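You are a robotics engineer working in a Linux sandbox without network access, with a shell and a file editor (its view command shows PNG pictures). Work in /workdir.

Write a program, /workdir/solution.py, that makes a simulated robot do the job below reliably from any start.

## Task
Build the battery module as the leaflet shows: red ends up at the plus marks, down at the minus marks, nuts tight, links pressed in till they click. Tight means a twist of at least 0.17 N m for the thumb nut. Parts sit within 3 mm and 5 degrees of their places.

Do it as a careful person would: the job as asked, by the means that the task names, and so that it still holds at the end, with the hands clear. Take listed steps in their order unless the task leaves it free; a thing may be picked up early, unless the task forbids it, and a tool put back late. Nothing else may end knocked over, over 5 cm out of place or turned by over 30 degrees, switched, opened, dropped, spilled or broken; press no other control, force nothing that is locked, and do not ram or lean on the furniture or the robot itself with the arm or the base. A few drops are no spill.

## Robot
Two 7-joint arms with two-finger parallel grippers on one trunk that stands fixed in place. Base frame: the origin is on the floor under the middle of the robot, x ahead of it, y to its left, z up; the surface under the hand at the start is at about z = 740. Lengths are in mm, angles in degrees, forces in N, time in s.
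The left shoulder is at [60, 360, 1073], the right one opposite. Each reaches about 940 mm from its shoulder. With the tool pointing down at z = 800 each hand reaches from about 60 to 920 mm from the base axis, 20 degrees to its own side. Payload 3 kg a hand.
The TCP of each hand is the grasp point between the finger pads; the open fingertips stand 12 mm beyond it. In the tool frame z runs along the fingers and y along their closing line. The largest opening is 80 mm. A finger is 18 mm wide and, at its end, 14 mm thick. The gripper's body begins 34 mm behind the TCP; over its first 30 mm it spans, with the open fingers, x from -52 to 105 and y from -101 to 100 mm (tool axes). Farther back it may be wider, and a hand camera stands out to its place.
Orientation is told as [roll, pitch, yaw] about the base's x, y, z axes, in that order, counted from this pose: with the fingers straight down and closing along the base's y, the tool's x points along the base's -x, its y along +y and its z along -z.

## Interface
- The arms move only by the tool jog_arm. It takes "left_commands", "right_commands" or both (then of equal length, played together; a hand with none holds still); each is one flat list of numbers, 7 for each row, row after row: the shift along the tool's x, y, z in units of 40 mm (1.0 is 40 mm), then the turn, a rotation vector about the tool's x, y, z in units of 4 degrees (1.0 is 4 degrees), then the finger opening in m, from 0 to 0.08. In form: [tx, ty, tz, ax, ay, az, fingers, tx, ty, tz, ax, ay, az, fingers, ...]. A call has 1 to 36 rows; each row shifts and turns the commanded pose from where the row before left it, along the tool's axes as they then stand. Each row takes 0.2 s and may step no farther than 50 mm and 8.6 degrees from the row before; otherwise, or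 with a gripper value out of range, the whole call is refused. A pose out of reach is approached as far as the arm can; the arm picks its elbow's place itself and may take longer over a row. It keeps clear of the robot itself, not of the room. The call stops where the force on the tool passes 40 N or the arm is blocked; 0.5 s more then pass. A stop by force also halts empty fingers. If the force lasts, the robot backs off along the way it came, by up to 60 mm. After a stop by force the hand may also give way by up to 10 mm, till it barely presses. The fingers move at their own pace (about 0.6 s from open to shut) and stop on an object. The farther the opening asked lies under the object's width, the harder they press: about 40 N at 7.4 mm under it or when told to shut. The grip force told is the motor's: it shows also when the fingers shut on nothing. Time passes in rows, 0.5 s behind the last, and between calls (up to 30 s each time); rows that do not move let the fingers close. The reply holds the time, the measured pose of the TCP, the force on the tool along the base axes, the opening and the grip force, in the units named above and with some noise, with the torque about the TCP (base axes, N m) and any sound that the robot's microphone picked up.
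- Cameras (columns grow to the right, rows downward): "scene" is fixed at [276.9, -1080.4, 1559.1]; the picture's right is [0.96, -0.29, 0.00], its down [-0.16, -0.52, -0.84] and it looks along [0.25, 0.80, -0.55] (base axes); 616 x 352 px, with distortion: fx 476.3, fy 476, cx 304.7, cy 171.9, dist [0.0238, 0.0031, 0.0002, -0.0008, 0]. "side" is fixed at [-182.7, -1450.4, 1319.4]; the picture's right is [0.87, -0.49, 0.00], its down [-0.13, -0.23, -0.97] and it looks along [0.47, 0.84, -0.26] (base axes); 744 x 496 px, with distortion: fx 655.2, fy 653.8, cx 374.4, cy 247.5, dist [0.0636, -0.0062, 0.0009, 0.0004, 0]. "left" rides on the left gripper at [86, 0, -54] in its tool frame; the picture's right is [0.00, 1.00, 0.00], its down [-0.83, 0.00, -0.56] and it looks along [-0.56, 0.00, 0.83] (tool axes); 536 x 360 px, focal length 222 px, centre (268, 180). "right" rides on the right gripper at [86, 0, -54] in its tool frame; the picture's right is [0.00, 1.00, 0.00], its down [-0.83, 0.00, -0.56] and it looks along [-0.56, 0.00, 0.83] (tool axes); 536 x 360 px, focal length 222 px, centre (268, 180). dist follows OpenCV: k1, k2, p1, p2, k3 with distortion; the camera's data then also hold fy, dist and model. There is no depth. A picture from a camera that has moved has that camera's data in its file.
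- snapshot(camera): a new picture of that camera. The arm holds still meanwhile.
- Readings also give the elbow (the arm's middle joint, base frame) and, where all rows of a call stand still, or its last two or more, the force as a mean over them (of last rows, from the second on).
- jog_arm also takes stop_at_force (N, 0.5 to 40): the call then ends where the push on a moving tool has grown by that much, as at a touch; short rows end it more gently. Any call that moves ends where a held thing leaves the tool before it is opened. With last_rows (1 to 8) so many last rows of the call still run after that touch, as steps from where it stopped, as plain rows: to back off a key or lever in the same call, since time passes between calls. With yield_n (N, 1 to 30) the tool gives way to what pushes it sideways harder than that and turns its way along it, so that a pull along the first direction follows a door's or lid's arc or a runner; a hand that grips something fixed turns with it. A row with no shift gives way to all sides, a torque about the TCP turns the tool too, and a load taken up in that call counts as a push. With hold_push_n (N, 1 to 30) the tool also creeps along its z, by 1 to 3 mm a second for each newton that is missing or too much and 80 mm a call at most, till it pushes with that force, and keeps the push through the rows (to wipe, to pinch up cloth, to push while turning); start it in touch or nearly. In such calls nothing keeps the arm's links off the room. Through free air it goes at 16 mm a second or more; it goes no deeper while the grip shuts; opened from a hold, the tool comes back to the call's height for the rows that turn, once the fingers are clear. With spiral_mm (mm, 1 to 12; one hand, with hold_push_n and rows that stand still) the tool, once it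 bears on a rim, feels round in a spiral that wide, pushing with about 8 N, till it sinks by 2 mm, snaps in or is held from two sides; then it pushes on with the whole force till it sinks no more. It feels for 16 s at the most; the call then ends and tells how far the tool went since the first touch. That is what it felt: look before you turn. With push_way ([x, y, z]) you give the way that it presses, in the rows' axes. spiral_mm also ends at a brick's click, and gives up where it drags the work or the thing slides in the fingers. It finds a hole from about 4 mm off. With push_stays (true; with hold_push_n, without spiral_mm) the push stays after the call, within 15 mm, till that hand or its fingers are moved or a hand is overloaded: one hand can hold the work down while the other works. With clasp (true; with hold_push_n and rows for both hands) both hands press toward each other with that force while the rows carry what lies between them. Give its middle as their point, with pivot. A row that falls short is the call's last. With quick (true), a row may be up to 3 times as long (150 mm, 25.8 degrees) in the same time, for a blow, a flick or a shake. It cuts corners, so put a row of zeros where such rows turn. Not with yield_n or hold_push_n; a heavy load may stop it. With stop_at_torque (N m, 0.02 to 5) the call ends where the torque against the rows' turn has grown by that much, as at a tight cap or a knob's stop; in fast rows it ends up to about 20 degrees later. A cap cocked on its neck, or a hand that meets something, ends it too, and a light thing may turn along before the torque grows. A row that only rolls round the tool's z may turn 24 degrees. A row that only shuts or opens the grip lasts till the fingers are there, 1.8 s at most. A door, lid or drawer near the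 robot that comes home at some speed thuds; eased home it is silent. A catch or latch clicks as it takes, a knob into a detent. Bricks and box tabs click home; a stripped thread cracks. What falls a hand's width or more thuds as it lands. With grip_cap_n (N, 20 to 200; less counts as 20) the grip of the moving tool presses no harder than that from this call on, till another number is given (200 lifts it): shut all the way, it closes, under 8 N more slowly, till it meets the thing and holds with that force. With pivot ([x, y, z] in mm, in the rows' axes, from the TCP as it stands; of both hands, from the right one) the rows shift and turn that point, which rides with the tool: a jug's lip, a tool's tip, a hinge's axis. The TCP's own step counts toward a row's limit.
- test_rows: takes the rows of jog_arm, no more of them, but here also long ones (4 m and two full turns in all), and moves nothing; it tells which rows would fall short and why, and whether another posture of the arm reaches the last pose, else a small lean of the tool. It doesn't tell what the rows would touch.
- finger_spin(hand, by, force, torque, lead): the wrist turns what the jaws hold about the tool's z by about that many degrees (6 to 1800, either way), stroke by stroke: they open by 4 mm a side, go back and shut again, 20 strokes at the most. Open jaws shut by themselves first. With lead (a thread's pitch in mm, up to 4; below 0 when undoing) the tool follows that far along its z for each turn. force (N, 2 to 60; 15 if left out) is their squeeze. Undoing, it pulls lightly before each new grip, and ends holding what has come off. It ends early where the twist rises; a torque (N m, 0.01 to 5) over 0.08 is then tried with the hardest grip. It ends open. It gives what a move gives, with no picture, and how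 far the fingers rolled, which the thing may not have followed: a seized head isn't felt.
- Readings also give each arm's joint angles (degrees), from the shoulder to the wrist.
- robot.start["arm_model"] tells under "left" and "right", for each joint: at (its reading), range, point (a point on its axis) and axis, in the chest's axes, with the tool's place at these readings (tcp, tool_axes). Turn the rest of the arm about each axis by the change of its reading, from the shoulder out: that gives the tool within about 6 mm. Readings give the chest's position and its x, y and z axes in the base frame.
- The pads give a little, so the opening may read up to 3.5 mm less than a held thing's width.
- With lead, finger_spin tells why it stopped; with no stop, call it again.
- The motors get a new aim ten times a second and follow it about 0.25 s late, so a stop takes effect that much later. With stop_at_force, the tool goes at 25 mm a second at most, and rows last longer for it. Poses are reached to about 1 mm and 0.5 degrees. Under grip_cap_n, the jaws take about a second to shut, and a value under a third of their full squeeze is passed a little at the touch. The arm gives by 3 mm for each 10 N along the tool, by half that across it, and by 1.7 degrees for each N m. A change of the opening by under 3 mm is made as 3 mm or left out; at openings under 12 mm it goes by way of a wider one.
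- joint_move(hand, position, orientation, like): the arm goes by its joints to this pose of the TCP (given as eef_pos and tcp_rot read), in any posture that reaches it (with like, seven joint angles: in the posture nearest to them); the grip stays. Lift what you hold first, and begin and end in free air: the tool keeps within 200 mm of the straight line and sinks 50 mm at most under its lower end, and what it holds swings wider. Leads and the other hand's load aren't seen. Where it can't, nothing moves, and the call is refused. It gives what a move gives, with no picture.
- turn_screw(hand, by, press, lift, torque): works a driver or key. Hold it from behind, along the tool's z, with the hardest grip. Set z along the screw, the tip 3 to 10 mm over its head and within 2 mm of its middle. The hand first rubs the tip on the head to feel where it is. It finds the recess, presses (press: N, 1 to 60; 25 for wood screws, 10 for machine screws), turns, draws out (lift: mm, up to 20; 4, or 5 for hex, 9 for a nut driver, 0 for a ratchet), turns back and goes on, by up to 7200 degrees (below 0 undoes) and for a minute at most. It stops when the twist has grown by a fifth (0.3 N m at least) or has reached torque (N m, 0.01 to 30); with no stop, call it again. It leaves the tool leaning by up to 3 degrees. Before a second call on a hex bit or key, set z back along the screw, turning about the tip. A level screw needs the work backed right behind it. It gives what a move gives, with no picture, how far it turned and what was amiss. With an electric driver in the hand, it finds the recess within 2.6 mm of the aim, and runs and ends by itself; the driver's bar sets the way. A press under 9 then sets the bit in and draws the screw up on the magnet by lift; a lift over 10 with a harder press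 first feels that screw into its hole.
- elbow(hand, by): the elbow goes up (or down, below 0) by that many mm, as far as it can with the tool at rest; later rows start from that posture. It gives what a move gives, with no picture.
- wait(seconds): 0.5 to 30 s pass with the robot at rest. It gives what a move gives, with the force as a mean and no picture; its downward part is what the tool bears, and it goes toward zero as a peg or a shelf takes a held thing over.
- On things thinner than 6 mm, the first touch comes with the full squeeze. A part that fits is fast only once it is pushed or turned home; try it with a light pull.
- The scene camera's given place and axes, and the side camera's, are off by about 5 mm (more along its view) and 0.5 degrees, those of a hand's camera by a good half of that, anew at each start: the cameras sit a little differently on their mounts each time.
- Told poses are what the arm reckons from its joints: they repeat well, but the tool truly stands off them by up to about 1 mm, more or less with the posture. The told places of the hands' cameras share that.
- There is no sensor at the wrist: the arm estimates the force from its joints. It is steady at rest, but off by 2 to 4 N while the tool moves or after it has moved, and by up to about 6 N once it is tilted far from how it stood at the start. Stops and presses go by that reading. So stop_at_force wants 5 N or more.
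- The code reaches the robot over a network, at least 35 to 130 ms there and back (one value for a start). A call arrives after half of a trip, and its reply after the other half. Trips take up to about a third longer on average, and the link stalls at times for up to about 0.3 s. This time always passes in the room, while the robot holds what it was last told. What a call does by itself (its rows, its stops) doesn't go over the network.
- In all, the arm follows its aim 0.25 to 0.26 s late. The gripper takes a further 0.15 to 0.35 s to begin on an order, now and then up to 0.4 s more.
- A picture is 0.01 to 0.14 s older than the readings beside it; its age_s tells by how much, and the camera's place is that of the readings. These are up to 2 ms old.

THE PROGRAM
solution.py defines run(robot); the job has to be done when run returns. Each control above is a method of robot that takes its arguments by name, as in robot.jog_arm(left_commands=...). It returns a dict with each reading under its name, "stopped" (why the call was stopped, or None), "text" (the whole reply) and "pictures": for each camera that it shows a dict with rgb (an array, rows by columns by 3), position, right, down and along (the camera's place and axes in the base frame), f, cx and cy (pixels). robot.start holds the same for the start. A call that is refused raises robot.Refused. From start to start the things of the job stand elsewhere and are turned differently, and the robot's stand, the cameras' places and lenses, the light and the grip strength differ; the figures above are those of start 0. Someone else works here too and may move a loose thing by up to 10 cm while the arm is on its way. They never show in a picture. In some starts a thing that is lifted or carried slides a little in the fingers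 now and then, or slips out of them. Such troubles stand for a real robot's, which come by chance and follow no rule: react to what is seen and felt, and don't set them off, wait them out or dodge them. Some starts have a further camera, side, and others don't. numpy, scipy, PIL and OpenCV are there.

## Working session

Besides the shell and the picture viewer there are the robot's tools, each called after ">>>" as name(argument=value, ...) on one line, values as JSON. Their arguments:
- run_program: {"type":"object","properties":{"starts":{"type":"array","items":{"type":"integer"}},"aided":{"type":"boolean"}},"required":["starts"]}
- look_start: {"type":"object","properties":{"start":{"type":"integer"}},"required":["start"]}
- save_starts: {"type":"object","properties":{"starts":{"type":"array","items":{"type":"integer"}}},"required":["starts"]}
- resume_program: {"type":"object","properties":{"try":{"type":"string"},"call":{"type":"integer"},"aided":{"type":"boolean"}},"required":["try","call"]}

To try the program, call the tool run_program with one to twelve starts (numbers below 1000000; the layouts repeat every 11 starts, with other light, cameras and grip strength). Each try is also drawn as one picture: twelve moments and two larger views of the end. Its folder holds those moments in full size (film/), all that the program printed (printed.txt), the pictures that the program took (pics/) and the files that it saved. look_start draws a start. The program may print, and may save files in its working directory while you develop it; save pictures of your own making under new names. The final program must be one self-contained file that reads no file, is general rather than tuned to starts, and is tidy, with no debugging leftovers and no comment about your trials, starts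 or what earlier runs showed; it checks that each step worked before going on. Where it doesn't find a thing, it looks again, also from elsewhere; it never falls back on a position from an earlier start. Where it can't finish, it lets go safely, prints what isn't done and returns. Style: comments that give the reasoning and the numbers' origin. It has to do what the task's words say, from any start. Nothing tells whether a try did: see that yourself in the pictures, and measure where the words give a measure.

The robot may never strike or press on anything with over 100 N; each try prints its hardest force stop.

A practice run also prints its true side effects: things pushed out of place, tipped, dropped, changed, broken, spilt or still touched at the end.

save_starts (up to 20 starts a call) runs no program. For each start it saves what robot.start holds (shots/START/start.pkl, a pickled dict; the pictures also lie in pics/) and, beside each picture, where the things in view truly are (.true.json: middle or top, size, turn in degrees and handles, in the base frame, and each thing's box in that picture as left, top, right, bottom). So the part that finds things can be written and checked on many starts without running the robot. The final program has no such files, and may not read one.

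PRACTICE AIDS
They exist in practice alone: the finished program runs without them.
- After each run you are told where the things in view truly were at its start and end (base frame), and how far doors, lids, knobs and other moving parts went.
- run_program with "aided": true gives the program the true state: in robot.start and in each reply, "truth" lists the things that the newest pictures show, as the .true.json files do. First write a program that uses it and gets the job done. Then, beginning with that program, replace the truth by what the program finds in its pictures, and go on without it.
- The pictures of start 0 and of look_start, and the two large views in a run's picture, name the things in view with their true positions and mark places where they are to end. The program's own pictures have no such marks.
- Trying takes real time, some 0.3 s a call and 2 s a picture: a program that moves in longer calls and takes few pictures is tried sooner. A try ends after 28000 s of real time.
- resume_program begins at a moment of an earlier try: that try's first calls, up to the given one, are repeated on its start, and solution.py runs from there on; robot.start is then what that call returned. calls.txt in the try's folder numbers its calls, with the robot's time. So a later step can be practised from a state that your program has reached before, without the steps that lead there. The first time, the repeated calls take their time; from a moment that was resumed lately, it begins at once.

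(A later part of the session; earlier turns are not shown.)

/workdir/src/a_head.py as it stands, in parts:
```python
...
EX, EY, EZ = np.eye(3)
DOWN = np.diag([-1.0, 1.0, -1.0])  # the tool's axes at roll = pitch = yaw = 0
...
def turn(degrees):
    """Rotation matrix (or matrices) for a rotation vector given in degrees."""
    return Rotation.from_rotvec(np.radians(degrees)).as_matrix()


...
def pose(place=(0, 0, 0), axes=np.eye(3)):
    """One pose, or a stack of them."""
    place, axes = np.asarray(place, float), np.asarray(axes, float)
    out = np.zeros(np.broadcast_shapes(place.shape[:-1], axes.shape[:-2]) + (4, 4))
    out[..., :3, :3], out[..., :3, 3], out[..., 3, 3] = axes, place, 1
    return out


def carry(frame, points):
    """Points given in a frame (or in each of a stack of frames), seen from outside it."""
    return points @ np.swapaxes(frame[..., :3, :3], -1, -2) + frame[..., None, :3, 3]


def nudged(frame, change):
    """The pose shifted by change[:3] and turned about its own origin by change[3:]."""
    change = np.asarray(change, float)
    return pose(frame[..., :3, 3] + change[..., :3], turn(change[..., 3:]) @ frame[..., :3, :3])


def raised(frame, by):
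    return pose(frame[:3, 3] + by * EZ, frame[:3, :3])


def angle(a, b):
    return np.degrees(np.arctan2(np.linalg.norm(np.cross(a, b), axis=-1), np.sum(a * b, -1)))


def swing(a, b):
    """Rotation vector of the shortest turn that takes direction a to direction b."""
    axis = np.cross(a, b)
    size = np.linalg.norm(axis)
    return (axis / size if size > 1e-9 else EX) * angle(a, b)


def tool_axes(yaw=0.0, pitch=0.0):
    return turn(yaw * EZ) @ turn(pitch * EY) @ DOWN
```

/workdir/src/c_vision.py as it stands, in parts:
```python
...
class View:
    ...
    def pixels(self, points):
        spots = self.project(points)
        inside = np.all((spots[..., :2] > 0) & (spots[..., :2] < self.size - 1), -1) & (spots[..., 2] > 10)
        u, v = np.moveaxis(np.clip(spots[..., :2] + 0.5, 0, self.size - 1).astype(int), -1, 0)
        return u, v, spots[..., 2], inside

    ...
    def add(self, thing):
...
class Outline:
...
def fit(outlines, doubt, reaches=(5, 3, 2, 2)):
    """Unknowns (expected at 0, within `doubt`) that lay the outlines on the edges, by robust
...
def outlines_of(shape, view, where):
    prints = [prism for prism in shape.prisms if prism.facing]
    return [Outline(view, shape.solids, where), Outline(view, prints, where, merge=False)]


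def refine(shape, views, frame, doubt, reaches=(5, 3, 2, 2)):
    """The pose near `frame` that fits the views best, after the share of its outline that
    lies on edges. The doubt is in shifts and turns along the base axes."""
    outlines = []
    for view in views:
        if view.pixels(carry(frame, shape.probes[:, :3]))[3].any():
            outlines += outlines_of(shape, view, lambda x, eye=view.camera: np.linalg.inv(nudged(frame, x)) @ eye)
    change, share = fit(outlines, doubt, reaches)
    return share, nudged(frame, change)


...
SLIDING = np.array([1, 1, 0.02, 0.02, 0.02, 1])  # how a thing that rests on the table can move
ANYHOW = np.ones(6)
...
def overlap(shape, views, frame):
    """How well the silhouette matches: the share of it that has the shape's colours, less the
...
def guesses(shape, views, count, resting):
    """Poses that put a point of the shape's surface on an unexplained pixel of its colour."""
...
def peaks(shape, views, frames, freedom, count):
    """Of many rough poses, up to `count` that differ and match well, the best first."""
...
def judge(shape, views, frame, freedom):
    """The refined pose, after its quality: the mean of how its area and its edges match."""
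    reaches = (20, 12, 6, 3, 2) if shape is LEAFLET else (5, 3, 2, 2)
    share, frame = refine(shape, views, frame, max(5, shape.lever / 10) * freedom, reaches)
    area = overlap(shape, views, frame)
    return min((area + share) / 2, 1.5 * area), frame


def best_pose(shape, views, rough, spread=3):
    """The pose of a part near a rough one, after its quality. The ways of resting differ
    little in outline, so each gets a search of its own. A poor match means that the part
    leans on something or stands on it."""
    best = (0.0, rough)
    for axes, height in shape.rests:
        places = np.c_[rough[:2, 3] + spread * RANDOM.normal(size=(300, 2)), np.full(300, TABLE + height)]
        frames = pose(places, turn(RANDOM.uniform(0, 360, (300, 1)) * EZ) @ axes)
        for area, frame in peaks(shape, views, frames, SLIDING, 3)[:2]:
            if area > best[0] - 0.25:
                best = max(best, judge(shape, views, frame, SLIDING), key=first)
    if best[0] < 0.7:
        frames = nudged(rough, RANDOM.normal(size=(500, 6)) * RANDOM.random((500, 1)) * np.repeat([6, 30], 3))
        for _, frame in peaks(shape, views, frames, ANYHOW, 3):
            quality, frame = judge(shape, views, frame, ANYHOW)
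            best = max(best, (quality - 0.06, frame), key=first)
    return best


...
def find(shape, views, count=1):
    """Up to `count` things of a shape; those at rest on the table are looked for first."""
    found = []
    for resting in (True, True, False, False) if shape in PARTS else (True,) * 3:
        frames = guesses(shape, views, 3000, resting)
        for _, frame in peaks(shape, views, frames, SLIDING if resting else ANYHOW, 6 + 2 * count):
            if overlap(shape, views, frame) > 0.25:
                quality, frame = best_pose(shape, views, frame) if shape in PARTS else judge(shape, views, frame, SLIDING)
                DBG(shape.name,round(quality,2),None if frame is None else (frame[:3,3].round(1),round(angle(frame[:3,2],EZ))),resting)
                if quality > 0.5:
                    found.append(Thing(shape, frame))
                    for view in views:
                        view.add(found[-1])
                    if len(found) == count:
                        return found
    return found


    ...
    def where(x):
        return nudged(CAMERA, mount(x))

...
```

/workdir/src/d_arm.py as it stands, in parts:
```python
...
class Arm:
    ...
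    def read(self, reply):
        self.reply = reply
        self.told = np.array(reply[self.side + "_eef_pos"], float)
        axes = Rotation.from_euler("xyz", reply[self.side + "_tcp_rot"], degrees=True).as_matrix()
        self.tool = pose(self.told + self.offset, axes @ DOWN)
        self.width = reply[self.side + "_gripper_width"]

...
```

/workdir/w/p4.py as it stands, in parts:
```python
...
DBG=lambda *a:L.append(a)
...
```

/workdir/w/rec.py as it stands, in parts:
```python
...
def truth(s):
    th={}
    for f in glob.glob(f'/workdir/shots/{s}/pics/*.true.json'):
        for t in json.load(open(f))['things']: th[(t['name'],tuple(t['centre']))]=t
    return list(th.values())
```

```bash
cd /workdir; cat src/d_arm.py src/rec.py w/p1.py w/p4.py w/rec.py w/show.py
```

```text
# ---------------------------------------------------------------- the arms

class Arm:
    """One arm, driven by absolute poses. The rows of jog_arm are relative to the
    commanded pose, which the robot does not tell, so it is tracked here as `aim`."""

    def __init__(self, robot, side):
        self.robot, self.side = robot, side
        self.sign = 1 if side == "left" else -1
        self.shoulder = np.array([60.0, 360.0 * self.sign, 1073.0])
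        self.offset = np.zeros(3)
        self.read(robot.start)
        self.aim, self.opening = self.tool, 80.0

    def read(self, reply):
        self.reply = reply
        self.told = np.array(reply[self.side + "_eef_pos"], float)
        axes = Rotation.from_euler("xyz", reply[self.side + "_tcp_rot"], degrees=True).as_matrix()
        self.tool = pose(self.told + self.offset, axes @ DOWN)
        self.width = reply[self.side + "_gripper_width"]

    def wrist_angles(self, tool):
        """The tool's lean (a rotation vector) and its yaw. The yaw is counted round the
        middle of the last joint's range, so a plain blend of two never crosses its stop."""
        lean = swing(-EZ, tool[:3, 2])
        across = turn(-lean) @ tool[:3, 1]
        yaw = np.degrees(np.arctan2(-across[0], across[1]))
        middle = self.middle_yaw(tool)
        return lean, middle + (yaw - middle + 180) % 360 - 180

    def middle_yaw(self, tool):
        out = tool[:3, 3] - self.shoulder
        return np.degrees(np.arctan2(out[1], out[0])) - 45 * self.sign

    def between(self, start, end, step, twist):
        """Poses from start (left out) to end, at most step mm and twist degrees apart."""
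        (lean0, yaw0), (lean1, yaw1) = self.wrist_angles(start), self.wrist_angles(end)
        sweep = np.hypot(yaw1 - yaw0, np.linalg.norm(lean1 - lean0))
        shift = end[:3, 3] - start[:3, 3]
        count = int(max(1, np.ceil(np.linalg.norm(shift) / step), np.ceil(sweep / twist)))
        while True:
            part = np.linspace(0, 1, count + 1)[:, None]
            axes = turn(lean0 + part * (lean1 - lean0)) @ turn((yaw0 + part * (yaw1 - yaw0)) * EZ) @ DOWN
            if np.linalg.norm(rotvec(axes[1:] @ axes[:-1].transpose(0, 2, 1)), axis=1).max() <= twist:
                return list(pose(start[:3, 3] + part * shift, axes)[1:])
            count += 1

    def rows(self, poses):
        out = []
        for before, after in zip([self.aim] + poses, poses):
            change = np.linalg.inv(before) @ after
            out += [*change[:3, 3] / 40, *rotvec(change[:3, :3]) / 4, self.opening / 1000]
        return {self.side + "_commands": [float(value) for value in out]}

    def go(self, *way, opening=None, step=45, rest=0, **options):
        """Move through the poses; returns why the robot stopped, or None."""
        if opening is not None:
            self.opening = float(np.clip(opening, 0, 80))
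        poses = []
        for start, end in zip((self.aim,) + way, way):
            # The arm trails its aim by a row, so a still row keeps it from cutting a corner.
            poses += [start] * bool(poses) + self.between(start, end, step, 8)
        poses += (poses[-1:] or [self.aim]) * rest
        for first in range(0, len(poses), 36):
            batch = poses[first:first + 36]
            self.read(self.robot.jog_arm(**self.rows(batch), **options))
            self.aim = batch[-1]
            if self.reply["stopped"]:
                break
        miss = np.r_[self.tool[:3, 3] - self.aim[:3, 3], rotvec(self.tool[:3, :3] @ self.aim[:3, :3].T)]
        if self.reply["stopped"] or "hold_push_n" in options or np.linalg.norm(miss[:3]) > 2.5:
            self.aim = self.tool
        else:
            # Half of the miss is taken as an error of the tracked aim, half as joint friction.
            self.aim = nudged(self.aim, miss / 2)
        return self.reply["stopped"]

    def reaches(self, way):
        poses = []
        for start, end in zip([self.aim] + way, way):
            poses += self.between(start, end, 1000, 45)
        try:
            return "every row is in reach" in self.robot.test_rows(**self.rows(poses))["text"]
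        except self.robot.Refused:
            return False
import pickle, time
LOG=open('log.txt','w')
def log(*a): print(*a,file=LOG,flush=True)
def run(robot):
    t0=time.time()
    out=[]
    arms=[Arm(robot,'left'),Arm(robot,'right')]
    for a in arms: out.append((a.side,'start',robot.start['pictures'][a.side],{k:v for k,v in robot.start.items() if k!='pictures'}))
    def snap(a,tag):
        r=robot.snapshot(camera=a.side)
        out.append((a.side,tag,r['pictures'][a.side],{k:v for k,v in a.reply.items() if k!='pictures'}))
    for a in arms[::-1]:
        a.go(pose([400,430*a.sign,1050],tool_axes()))
    for a in arms:
        s=a.sign
        for x,y,z,p in ((460,330,1000,20),(720,330,980,15),(640,80,980,15),(480,60,980,15)):
            st=a.go(pose([x,y*s,z],tool_axes(0,p)),rest=1); snap(a,'survey'); log(st,a.told,a.reply['clock'])
        # holder from the two survey pictures: red marks
        import glob
        H=HOLDERS[int(STARTS_KEY(robot))]
        for yaw,dy,dx in ((0,0,0),(-75*s,0,-20),(75*s,0,-20)):
            P=pose([H[0]+dx,H[1]+dy,885],tool_axes(yaw,0))
            ok=a.reaches([P]); log('reach',ok,P[:3,3],yaw)
            if ok:
                st=a.go(P,rest=2); snap(a,'holder'); log(st,a.told,a.reply['clock'])
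        a.go(pose([400,430*a.sign,1050],tool_axes()))
    pickle.dump(out,open('rec.pkl','wb'))
    log('wall',time.time()-t0)
HOLDERS={0: (720.0, -100.0, [478.2, 215.7]), 1: (670.0, 50.0, [494.5, 365.5]), 2: (720.0, 50.0, [512.5, 371.2]), 3: (770.0, 0.0, [644.2, 269.6]), 4: (670.0, 0.0, [572.2, 290.2]), 5: (770.0, 50.0, [567.9, 391.0]), 6: (670.0, -100.0, [579.2, 193.1]), 7: (670.0, -100.0, [513.4, 152.1]), 8: (770.0, 0.0, [472.9, 266.5]), 9: (670.0, 0.0, [641.0, 234.8]), 10: (770.0, 50.0, [551.1, 340.7])}
def STARTS_KEY(robot): return min(HOLDERS,key=lambda k:np.hypot(*(np.array(robot.start["left_eef_pos"][:2])-HOLDERS[k][2])))
import sys,time; sys.path.insert(0,'/workdir/w')
from rec import *; from show import *
exec(''.join(open('/workdir/src/'+f).read() for f in ('a_head.py','b_shapes.py','c_vision.py')))
np.set_printoptions(precision=2,suppress=True,linewidth=170)
class FArm:
    def __init__(s,side): s.side=side; s.width=80; s.mount=np.zeros(6); s.bias=np.zeros(3); s.table_colour=None
def views_of(s):
    arms={h:FArm(h) for h in('left','right')}
    V=[]
    for side,tag,pic,r in rec(s):
        v=View(pic,arms[side]); v.tag=tag; V.append(v)
    return arms,V
def draw(v,things,sc=2):
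    im=cv2.resize(np.ascontiguousarray(v.rgb[:,:,::-1]).astype(np.uint8),None,fx=sc,fy=sc,interpolation=cv2.INTER_CUBIC)
    for t in things:
        eye=np.linalg.inv(t.pose)@v.camera
        for p in t.shape.prisms:
            q=v.project(carry(t.pose,p.corners))
            if q[:,2].min()<10 or p.facing*(eye[2,3]-p.z[0])<0: continue
            h=cv2.convexHull(((q[:,:2]+.5)*sc-.5).astype(np.float32))
            cv2.polylines(im,[np.round(h*16).astype(np.int32)],True,(0,255,0),1,cv2.LINE_AA,4)
    return cv2.rotate(im,cv2.ROTATE_180)
def classim(v):
    col={'teal':(200,200,0),'red':(0,0,255),'orange':(0,160,255),'pale':(170,170,170),'white':(85,85,85),'dark':(160,0,160),'table':(70,30,0)}
    im=sum(v.classes[k][...,None]*np.array(c) for k,c in col.items())
    im[np.isfinite(v.depth)]*=.6; im[np.isfinite(v.depth),1]+=50
    return cv2.rotate(np.clip(im,0,255).astype(np.uint8),cv2.ROTATE_180)
exec(open('/workdir/w/p2.py').read().split('out=[]')[0])
L=[]
DBG=lambda *a:L.append(a)
def perceive(s,use=None):
    arms,V=views_of(s)
    t=time.time()
    for a in arms.values(): a.mount=mount_from_pads([v for v in V if v.arm is a][:2])
    for v in V: v.cover([])
    far=[v for v in V if v.tag!='holder' and not (v.tag=='survey' and v.told[0,3]<500 and abs(v.told[1,3])<100)]
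    holder,=find(holder_shape(),far)
    pl=plus_marks(far,holder); holder.shape=holder_shape(np.where(pl,'red','white'))
    for v in V: v.cover([])
    Hs=[calibrate(a,[v for v in V if v.arm is a],holder) for a in arms.values()]
    print('start',s,'holder',holder.place,[h[:3,3] for h in Hs],pl.astype(int),round(time.time()-t,1))
    holder.pose=pose([*np.mean([h[:2,3] for h in Hs],0),TABLE],Hs[0][:3,:3])
    for a,h in zip(arms.values(),Hs): a.bias=holder.place-h[:3,3]
    for v in V: v.cover([holder])
    things=[holder]
    for sh,n in ((LEAFLET,1),(FRAME,1),(RACK,2),(CELL,6),(LINK,3),(NUT,2)):
        t=time.time(); L.clear(); f=find(sh,far,n); things+=f
        T=[x for x in truth(s) if sh.name.split()[-1] in x['name'].split()[-1]]
        txt=''
        for th in f:
            if T and sh is not LEAFLET:
                x=min(T,key=lambda x:np.linalg.norm(x['centre']-th.place)); yaw=np.degrees(np.arctan2(th.pose[1,0],th.pose[0,0]))
                txt+=f" [{np.linalg.norm(x['centre']-th.place):.1f} t{angle(th.pose[:3,2],EZ)-x['tilt']:.0f}"+(f" y{(yaw-x['yaw']+180)%360-180:.0f}]" if sh in(LINK,FRAME) else ']')
            else: txt+=f" {th.place.round()} {np.degrees(np.arctan2(th.pose[1,0],th.pose[0,0])):.0f}"
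        print('  ',sh.name,len(f),'/',n,round(time.time()-t,1),'s',txt,' q',[f"{l[1]}{'' if l[3] else 'F'}" for l in L])
    return V,things
if __name__=='__main__':
  for s in map(int,sys.argv[1:]):
    V,things=perceive(s)
  montage([draw(v,things,1) for v in V if v.tag!='holder'],4)
import pickle,glob,json,numpy as np
def rec(s):
    f=sorted(glob.glob(f'/workdir/runs/00[89]_start{s}/rec.pkl'))[-1]
    return pickle.load(open(f,'rb'))
def truth(s):
    th={}
    for f in glob.glob(f'/workdir/shots/{s}/pics/*.true.json'):
        for t in json.load(open(f))['things']: th[(t['name'],tuple(t['centre']))]=t
    return list(th.values())
import sys,cv2,numpy as np,os
def montage(ims,cols,out='/workdir/w/o.png',sc=1,labels=None):
    if os.path.exists(out): os.remove(out)
    ims=[cv2.resize(i,None,fx=sc,fy=sc,interpolation=cv2.INTER_CUBIC if sc>1 else cv2.INTER_AREA) if sc!=1 else i.copy() for i in ims]
    if labels:
        for i,l in zip(ims,labels): cv2.putText(i,str(l),(3,12),0,0.45,(0,255,255),1)
    H=max(i.shape[0] for i in ims);W=max(i.shape[1] for i in ims)
    o=np.zeros(((len(ims)+cols-1)//cols*H,cols*W,3),np.uint8)
    for k,i in enumerate(ims): o[k//cols*H:k//cols*H+i.shape[0],k%cols*W:k%cols*W+i.shape[1]]=i
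    cv2.imwrite(out,o)
def bgr(rgb): return cv2.rotate(np.ascontiguousarray(rgb[:,:,::-1]).astype(np.uint8),cv2.ROTATE_180)
```

```bash
cd /workdir; export OMP_NUM_THREADS=1 OPENBLAS_NUM_THREADS=1; cat w/p2.py | head -30; python3 - <<'E'
import sys; sys.path.insert(0,'w')
from rec import *
for s in range(11):
    print('--',s)
    for t in sorted(truth(s),key=lambda t:t['name']):
        print('  ',t['name'][:22],[round(v) for v in t['centre']],'t',round(t['tilt']),'y',round(t['yaw']),end=';')
    print()
E
```

```text
exec(open('/workdir/w/p1.py').read())
DBG=print
HOLD={0: (720.0, -100.0), 1: (670.0, 50.0), 2: (720.0, 50.0), 3: (770.0, 0.0), 4: (670.0, 0.0), 5: (770.0, 50.0), 6: (670.0, -100.0), 7: (670.0, -100.0), 8: (770.0, 0.0), 9: (670.0, 0.0), 10: (770.0, 50.0)}
HS=holder_shape(('white','red')*3)
out=[]
for s in range(11):
    arms,V=views_of(s)
    H=pose([*HOLD[s],740],turn(90*EZ))
    for h,a in arms.items():
        vs=[v for v in V if v.arm is a]
        m0,miss=fit(pad_outlines(vs[0],lambda x:x),[2,2,2,.4,.4,.4],(14,10,6,4,3,2,2))
        a.mount=m0
        for v in vs: v.cover([])
        res=[]
        for pads in (0,1):
            def mk(v): return lambda x: np.linalg.inv(nudged(H,[*x[6:9],0,0,x[9]]))@v.tool@nudged(CAMERA,m0+x[:6])
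            O=[Outline(v,[p for p in HS.prisms if p.facing],mk(v),merge=False) for v in vs]
            if pads:
                for v in vs[-2:]: O+=pad_outlines(v,lambda x:m0+x[:6])
            x,ms=fit(O,[2,2,2,.5,.5,.5,5,5,2,2],(5,3,2,2))
            res.append(np.r_[m0+x[:6],x[6:],ms])
        print(s,h[0],m0,'|',res[0],'|',res[1]); out.append(np.r_[m0,res[0],res[1]])
out=np.array(out); print(out.mean(0),out.std(0),sep='\n'); d=out[:,:6]-out[:,6:12]; print(d.mean(0),d.std(0))
-- 0
   cell link [652, -283, 748] t 92 y -161;   cell link [723, -274, 748] t 92 y -18;   cell link [821, -191, 748] t 92 y 180;   lithium cell [820, 248, 775] t 0 y 160;   lithium cell [818, 129, 775] t 0 y 54;   lithium cell [640, 93, 780] t 180 y -90;   lithium cell [750, 177, 780] t 180 y -90;   lithium cell [789, 35, 775] t 0 y -61;   lithium cell [750, 93, 780] t 180 y -90;   thumb nut [575, -384, 748] t 0 y -82;   thumb nut [813, -242, 748] t 0 y -20;   top frame [534, -29, 747] t 0 y 40;
-- 1
   cell link [488, 56, 748] t 92 y 12;   cell link [552, -82, 748] t 92 y -110;   cell link [664, -170, 751] t 0 y -62;   leaflet [874, -62, 873] t 0 y -96;   lithium cell [444, 225, 775] t 0 y 97;   lithium cell [586, 53, 775] t 0 y 142;   lithium cell [590, 243, 780] t 180 y -90;   lithium cell [700, 327, 780] t 180 y -90;   lithium cell [560, 399, 775] t 0 y 75;   lithium cell [700, 243, 780] t 180 y -90;   thumb nut [555, -235, 748] t 0 y 19;   thumb nut [486, -241, 748] t 0 y -80;   top frame [472, 162, 747] t 0 y -7;
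-- 2
   cell link [628, 12, 748] t 92 y -98;   cell link [649, -118, 748] t 92 y 46;   cell link [729, -127, 748] t 92 y 108;   leaflet [956, -22, 873] t 0 y -79;   lithium cell [579, 183, 775] t 0 y -20;   lithium cell [647, 139, 775] t 0 y -34;   lithium cell [640, 243, 780] t 180 y -90;   lithium cell [750, 327, 780] t 180 y -90;   lithium cell [695, 213, 775] t 0 y -22;   lithium cell [750, 243, 780] t 180 y -90;   thumb nut [752, -302, 748] t 0 y 124;   thumb nut [720, -195, 748] t 0 y -142;   top frame [476, 91, 747] t 0 y -168;
-- 3
   cell link [673, -134, 748] t 92 y 39;   cell link [669, -58, 748] t 92 y -179;   cell link [754, -161, 748] t 92 y -153;   lithium cell [668, 102, 775] t 0 y 161;   lithium cell [778, 340, 775] t 0 y 9;   lithium cell [690, 193, 780] t 180 y -90;   lithium cell [800, 277, 780] t 180 y -90;   lithium cell [901, 382, 775] t 0 y 152;   lithium cell [800, 193, 780] t 180 y -90;   thumb nut [574, -154, 748] t 0 y 107;   thumb nut [757, -268, 748] t 0 y 12;   top frame [557, 83, 747] t 0 y 77;
-- 4
   cell link [471, -191, 748] t 92 y -103;   cell link [625, -209, 751] t 0 y -110;   cell link [712, -162, 748] t 92 y 97;   lithium cell [761, 28, 775] t 0 y 56;   lithium cell [524, 124, 775] t 0 y 104;   lithium cell [590, 193, 780] t 180 y -90;   lithium cell [700, 277, 780] t 180 y -90;   lithium cell [761, 137, 775] t 0 y -43;   lithium cell [700, 193, 780] t 180 y -90;   thumb nut [715, -323, 748] t 0 y -179;   thumb nut [767, -218, 748] t 0 y 53;   top frame [500, -53, 747] t 0 y -128;
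-- 5
   cell link [572, -146, 748] t 92 y 159;   cell link [767, -117, 748] t 92 y -167;   cell link [859, -1, 748] t 92 y 73;   lithium cell [638, 202, 775] t 0 y -38;   lithium cell [760, 213, 775] t 0 y 88;   lithium cell [690, 243, 780] t 180 y -90;   lithium cell [800, 327, 780] t 180 y -90;   lithium cell [857, 149, 775] t 0 y 112;   lithium cell [800, 243, 780] t 180 y -90;   thumb nut [731, -284, 748] t 0 y 115;   thumb nut [855, -208, 748] t 0 y 53;   top frame [607, 12, 747] t 0 y -47;
-- 6
   cell link [469, -196, 748] t 92 y 159;   cell link [667, -321, 748] t 92 y 166;   cell link [609, -255, 748] t 92 y -62;   lithium cell [496, -121, 775] t 0 y -82;   lithium cell [801, 97, 775] t 0 y 43;   lithium cell [590, 93, 780] t 180 y -90;   lithium cell [700, 177, 780] t 180 y -90;   lithium cell [553, 41, 775] t 0 y -167;   lithium cell [700, 93, 780] t 180 y -90;   thumb nut [447, -261, 748] t 0 y 93;   thumb nut [589, -376, 748] t 0 y -87;   top frame [756, -192, 747] t 0 y 94;
-- 7
   cell link [482, -313, 748] t 92 y -176;   cell link [580, -218, 748] t 92 y 25;   cell link [759, -119, 748] t 92 y -153;   lithium cell [769, 44, 775] t 0 y -156;   lithium cell [488, 55, 775] t 0 y -154;   lithium cell [590, 93, 780] t 180 y -90;   lithium cell [700, 177, 780] t 180 y -90;   lithium cell [750, -65, 775] t 0 y 117;   lithium cell [700, 93, 780] t 180 y -90;   thumb nut [599, -379, 748] t 0 y 17;   thumb nut [781, -369, 748] t 0 y 98;   top frame [463, -93, 747] t 0 y -83;
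-- 8
   cell link [649, -92, 748] t 92 y 74;   cell link [705, -185, 748] t 92 y -100;   cell link [869, -163, 748] t 92 y -49;   lithium cell [865, 114, 775] t 0 y -84;   lithium cell [603, 282, 775] t 0 y -114;   lithium cell [690, 193, 780] t 180 y -90;   lithium cell [800, 277, 780] t 180 y -90;   lithium cell [949, 277, 775] t 0 y 59;   lithium cell [800, 193, 780] t 180 y -90;   thumb nut [758, -338, 748] t 0 y 41;   thumb nut [633, -324, 748] t 0 y -77;   top frame [599, 80, 747] t 0 y 110;
-- 9
   cell link [595, -256, 748] t 92 y 54;   cell link [632, -174, 748] t 92 y -153;   cell link [754, -146, 748] t 92 y 156;   lithium cell [753, -6, 775] t 0 y -2;   lithium cell [584, 77, 775] t 0 y 101;   lithium cell [590, 193, 780] t 180 y -90;   lithium cell [700, 277, 780] t 180 y -90;   lithium cell [414, 210, 775] t 0 y -47;   lithium cell [700, 193, 780] t 180 y -90;   thumb nut [447, -174, 748] t 0 y -41;   thumb nut [757, -336, 748] t 0 y -152;   top frame [486, -19, 747] t 0 y 104;
-- 10
   cell link [540, -75, 748] t 92 y -10;   cell link [678, -164, 748] t 92 y 158;   cell link [709, -101, 748] t 92 y -21;   lithium cell [859, 187, 775] t 0 y 21;   lithium cell [583, 335, 775] t 0 y 177;   lithium cell [690, 243, 780] t 180 y -90;   lithium cell [800, 327, 780] t 180 y -90;   lithium cell [746, 254, 775] t 0 y -78;   lithium cell [800, 243, 780] t 180 y -90;   thumb nut [625, -251, 748] t 0 y -166;   thumb nut [770, -172, 748] t 0 y -131;   top frame [509, 87, 747] t 0 y -41;
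```

View /workdir/start0/pics/000_scene.png

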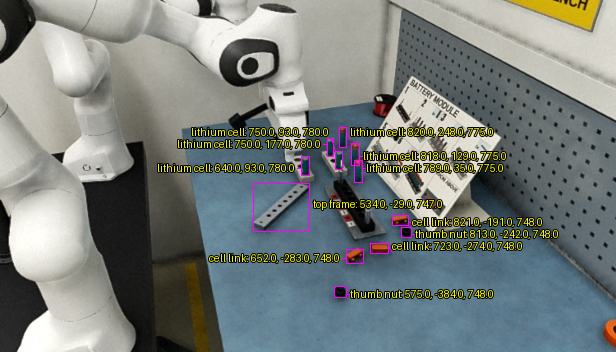

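```bash
cd /workdir; python3 - <<'E'
import re
p='src/a_head.py'; s=open(p).read()
s=s.replace('''    size = np.linalg.norm(axis)
    return (axis / size if size > 1e-9 else EX) * angle(a, b)''','''    size = np.linalg.norm(axis, axis=-1, keepdims=True)
    return np.where(size > 1e-9, axis / np.maximum(size, 1e-9), EX) * angle(a, b)[..., None]''')
s=s.replace('''    return pose(frame[:3, 3] + by * EZ, frame[:3, :3])''','''    return pose(frame[..., :3, 3] + np.multiply.outer(by, EZ), frame[..., :3, :3])''')
s=s.replace('''    return turn(yaw * EZ) @ turn(pitch * EY) @ DOWN''','''    return turn(np.multiply.outer(yaw, EZ)) @ turn(np.multiply.outer(pitch, EY)) @ DOWN''')
open(p,'w').write(s)

p='src/c_vision.py'; s=open(p).read()
s=s.replace('''def refine(shape, views, frame, doubt, reaches=(5, 3, 2, 2)):
    """The pose near `frame` that fits the views best, after the share of its outline that
    lies on edges. The doubt is in shifts and turns along the base axes."""
    outlines = []
    for view in views:
        if view.pixels(carry(frame, shape.probes[:, :3]))[3].any():
            outlines += outlines_of(shape, view, lambda x, eye=view.camera: np.linalg.inv(nudged(frame, x)) @ eye)
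    change, share = fit(outlines, doubt, reaches)
    return share, nudged(frame, change)
''','''def refine(shape, views, frame, doubt, reaches=(5, 3, 2, 2), about=None):
    """The pose near `frame` that fits the views best, after the share of its outline that
    lies on edges. The doubt is in shifts and turns along the axes of the pose `about`."""
    about = pose(frame[:3, 3]) if about is None else about
    local = np.linalg.inv(about) @ frame

    def moved(x):
        return about @ pose(x[:3], turn(x[3:])) @ local

    outlines = []
    for view in views:
        if view.pixels(carry(frame, shape.probes[:, :3]))[3].any():
            outlines += outlines_of(shape, view, lambda x, eye=view.camera: np.linalg.inv(moved(x)) @ eye)
    change, share = fit(outlines, doubt, reaches)
    return share, moved(change)
''')
s=s.replace('''    for resting in (True, True, False, False) if shape in PARTS else (True,) * 3:
        frames = guesses(shape, views, 3000, resting)
        for _, frame in peaks(shape, views, frames, SLIDING if resting else ANYHOW, 6 + 2 * count):
            if overlap(shape, views, frame) > 0.25:
                quality, frame = best_pose(shape, views, frame) if shape in PARTS else judge(shape, views, frame, SLIDING)
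                DBG(shape.name,round(quality,2),None if frame is None else (frame[:3,3].round(1),round(angle(frame[:3,2],EZ))),resting)
                if quality > 0.5:
''','''    for resting, least in (True, 0.65), (True, 0.6), (False, 0.55), (True, 0.5), (False, 0.5):
        if len(found) == count or not (resting or shape in PARTS):
            continue
        frames = guesses(shape, views, 3000, resting)
        for _, frame in peaks(shape, views, frames, SLIDING if resting else ANYHOW, 6 + 2 * count):
            if len(found) < count and overlap(shape, views, frame) > 0.25:
                quality, frame = best_pose(shape, views, frame) if shape in PARTS else judge(shape, views, frame, SLIDING)
                DBG(shape.name,round(quality,2),None if frame is None else (frame[:3,3].round(1),round(angle(frame[:3,2],EZ))),resting)  #DEV
                if quality > least:
''')
s=s.replace('''                        view.add(found[-1])
                    if len(found) == count:
                        return found
''','''                        view.add(found[-1])
''')
s=s.replace('''    if best[0] < 0.7:
        frames = nudged(rough''','''    if shape is FRAME:  # its row of holes also fits one pitch off
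        for frame in best[1] @ pose([[26, 0, 0], [-26, 0, 0]]):
            best = max(best, judge(shape, views, frame, SLIDING), key=first)
    if best[0] < 0.7:
        frames = nudged(rough''')
open(p,'w').write(s)
E
export OMP_NUM_THREADS=1 OPENBLAS_NUM_THREADS=1
(python3 w/p4.py 0 4 6 > w/l1.txt &  python3 w/p4.py 7 9 1 > w/l2.txt; wait); cut -c1-230 w/l1.txt w/l2.txt
```

```text
start 0 holder [ 721.26 -102.43  741.02] [array([ 720.48, -100.64,  739.61]), array([720.26, -99.81, 739.77])] [0 1 0 1 0 1] 2.6
   leaflet 1 / 1 3.1 s  [869. -54. 739.] 2  q ['0.8']
   top frame 1 / 1 2.7 s  [1.1 t0 y180]  q ['0.92']
   rack 1 / 2 3.1 s  [641. 135. 740.] 90  q ['0.74', '0.32', '0.33', '0.33']
   cell 6 / 6 4.5 s  [1.0 t0] [0.9 t0] [0.7 t1] [0.6 t-0] [0.5 t-0] [0.6 t-0]  q ['0.81', '0.76', '0.81', '0.73', '0.68', '0.66']
   link 3 / 3 2.8 s  [0.7 t1 y-0] [0.6 t1 y-0] [0.4 t1 y-1]  q ['0.76', '0.78', '0.77']
   thumb nut 2 / 2 1.2 s  [0.3 t1] [1.9 t81]  q ['0.77', '0.69']
start 4 holder [671.03   1.09 740.08] [array([669.15,   0.23, 739.99]), array([669.79,   0.01, 740.17])] [0 1 0 1 0 1] 2.5
   leaflet 1 / 1 3.1 s  [824.  36. 740.] 9  q ['0.79']
   top frame 1 / 1 2.4 s  [0.2 t0 y0]  q ['0.93']
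   rack 2 / 2 2.2 s  [590. 235. 740.] 90 [699. 235. 740.] 90  q ['0.71', '0.64', '0.64', '0.47', '0.46', '0.42', '0.45', '0.63', '0.64']
   cell 6 / 6 5.2 s  [0.5 t1] [0.5 t0] [0.8 t0] [0.5 t-0] [0.4 t-0] [0.5 t-0]  q ['0.84', '0.81', '0.82', '0.7', '0.64', '0.69', '0.63']
   link 3 / 3 9.6 s  [0.9 t1 y-180] [1.0 t1 y1] [5.5 t88 y179]  q ['0.85', '0.74', '0.55', '0.56', '0.59', '0.57', '0.56', '0.57', '0.53', '0.67']
   thumb nut 2 / 2 1.1 s  [0.9 t1] [0.2 t1]  q ['0.69', '0.72']
start 6 holder [669.55 -99.95 739.87] [array([670.13, -99.37, 739.78]), array([670.1 , -99.91, 739.87])] [0 1 0 1 0 1] 2.5
   leaflet 1 / 1 3.5 s  [ 808. -155.  741.] -3  q ['0.28', '0.46', '0.69']
   top frame 1 / 1 2.4 s  [0.4 t0 y-0]  q ['0.85']
   rack 0 / 2 3.0 s   q ['0.3', '0.3', '0.3', '0.3', '0.33', '0.3']
   cell 6 / 6 6.7 s  [0.5 t0] [0.5 t0] [0.8 t0] [0.4 t-0] [0.3 t-0] [0.4 t-0]  q ['0.83', '0.79', '0.76', '0.65', '0.66', '0.64', '0.65', '0.64']
   link 3 / 3 2.7 s  [1.2 t1 y0] [1.1 t1 y1] [0.5 t1 y-1]  q ['0.82', '0.82', '0.82']
   thumb nut 2 / 2 1.1 s  [0.9 t0] [0.3 t0]  q ['0.8', '0.85']
start 7 holder [ 670.31 -100.53  740.86] [array([669.87, -99.18, 740.08]), array([669.77, -99.77, 739.8 ])] [0 1 0 1 0 1] 2.7
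   leaflet 1 / 1 3.4 s  [841. -97. 740.] 8  q ['0.82']
   top frame 1 / 1 2.7 s  [1.3 t0 y0]  q ['0.91']
   rack 1 / 2 3.3 s  [590. 136. 740.] 90  q ['0.72', '0.32', '0.3', '0.33', '0.34', '0.33', '0.29']
   cell 6 / 6 13.2 s  [0.9 t0] [0.8 t0] [0.8 t0] [1.1 t-0] [0.6 t-0] [0.5 t-0]  q ['0.74', '0.75', '0.76', '0.65', '0.6', '0.6', '0.6', '0.6', '0.6', '0.6', '0.6', '0.59', '0.6F', '0.6F']
   link 3 / 3 3.0 s  [0.6 t1 y0] [1.2 t0 y-0] [5.0 t87 y1]  q ['0.74', '0.7', '0.82']
   thumb nut 2 / 2 4.9 s  [1.0 t1] [4.3 t90]  q ['0.73', '0.62', '0.26', '0.23', '0.25', '0.54', '0.21', '0.21', '0.25', '0.63']
start 9 holder [669.83   0.97 739.95] [array([669.91,   1.54, 739.56]), array([670.07,   0.71, 741.07])] [0 1 0 1 0 1] 2.4
   leaflet 1 / 1 2.9 s  [826. -68. 741.] -8  q ['0.84']
   top frame 1 / 1 2.2 s  [0.6 t0 y-0]  q ['0.9']
   rack 2 / 2 1.0 s  [590. 236. 740.] -90 [700. 236. 740.] -90  q ['0.76', '0.66']
   cell 6 / 6 4.0 s  [0.8 t0] [1.7 t0] [1.2 t-0] [1.1 t1] [1.4 t-0] [1.3 t-0]  q ['0.82', '0.85', '0.71', '0.74', '0.69', '0.69']
   link 3 / 3 2.9 s  [2.0 t1 y0] [0.8 t1 y1] [1.0 t1 y0]  q ['0.77', '0.72', '0.79']
   thumb nut 2 / 2 1.4 s  [0.9 t1] [4.2 t90]  q ['0.68', '0.67']
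start 1 holder [670.37  48.24 741.42] [array([670.06,  49.39, 739.69]), array([670.17,  49.58, 740.01])] [0 1 0 1 0 1] 2.5
   leaflet 1 / 1 3.1 s  [778. -53. 741.] -6  q ['0.84']
   top frame 1 / 1 2.6 s  [0.5 t0 y-0]  q ['0.93']
   rack 2 / 2 2.4 s  [590. 285. 740.] -90 [700. 285. 740.] 90  q ['0.65', '0.71', '0.4', '0.41', '0.39', '0.41', '0.44', '0.4', '0.65']
   cell 6 / 6 4.2 s  [0.2 t0] [0.5 t0] [0.4 t0] [0.4 t-0] [0.4 t-0] [0.4 t-0]  q ['0.82', '0.8', '0.77', '0.7', '0.68', '0.69']
   link 3 / 3 3.2 s  [0.3 t1 y0] [0.9 t0 y-180] [0.9 t1 y-0]  q ['0.8', '0.86', '0.78']
   thumb nut 2 / 2 10.5 s  [0.8 t0] [0.2 t0]  q ['0.74', '0.59', '0.58', '0.51', '0.42', '0.36', '0.51', '0.36', '0.59', '0.51', '0.49', '0.39', '0.49', '0.34', '0.4', '0.52', '0.48', '0.44', '0.59F']
```

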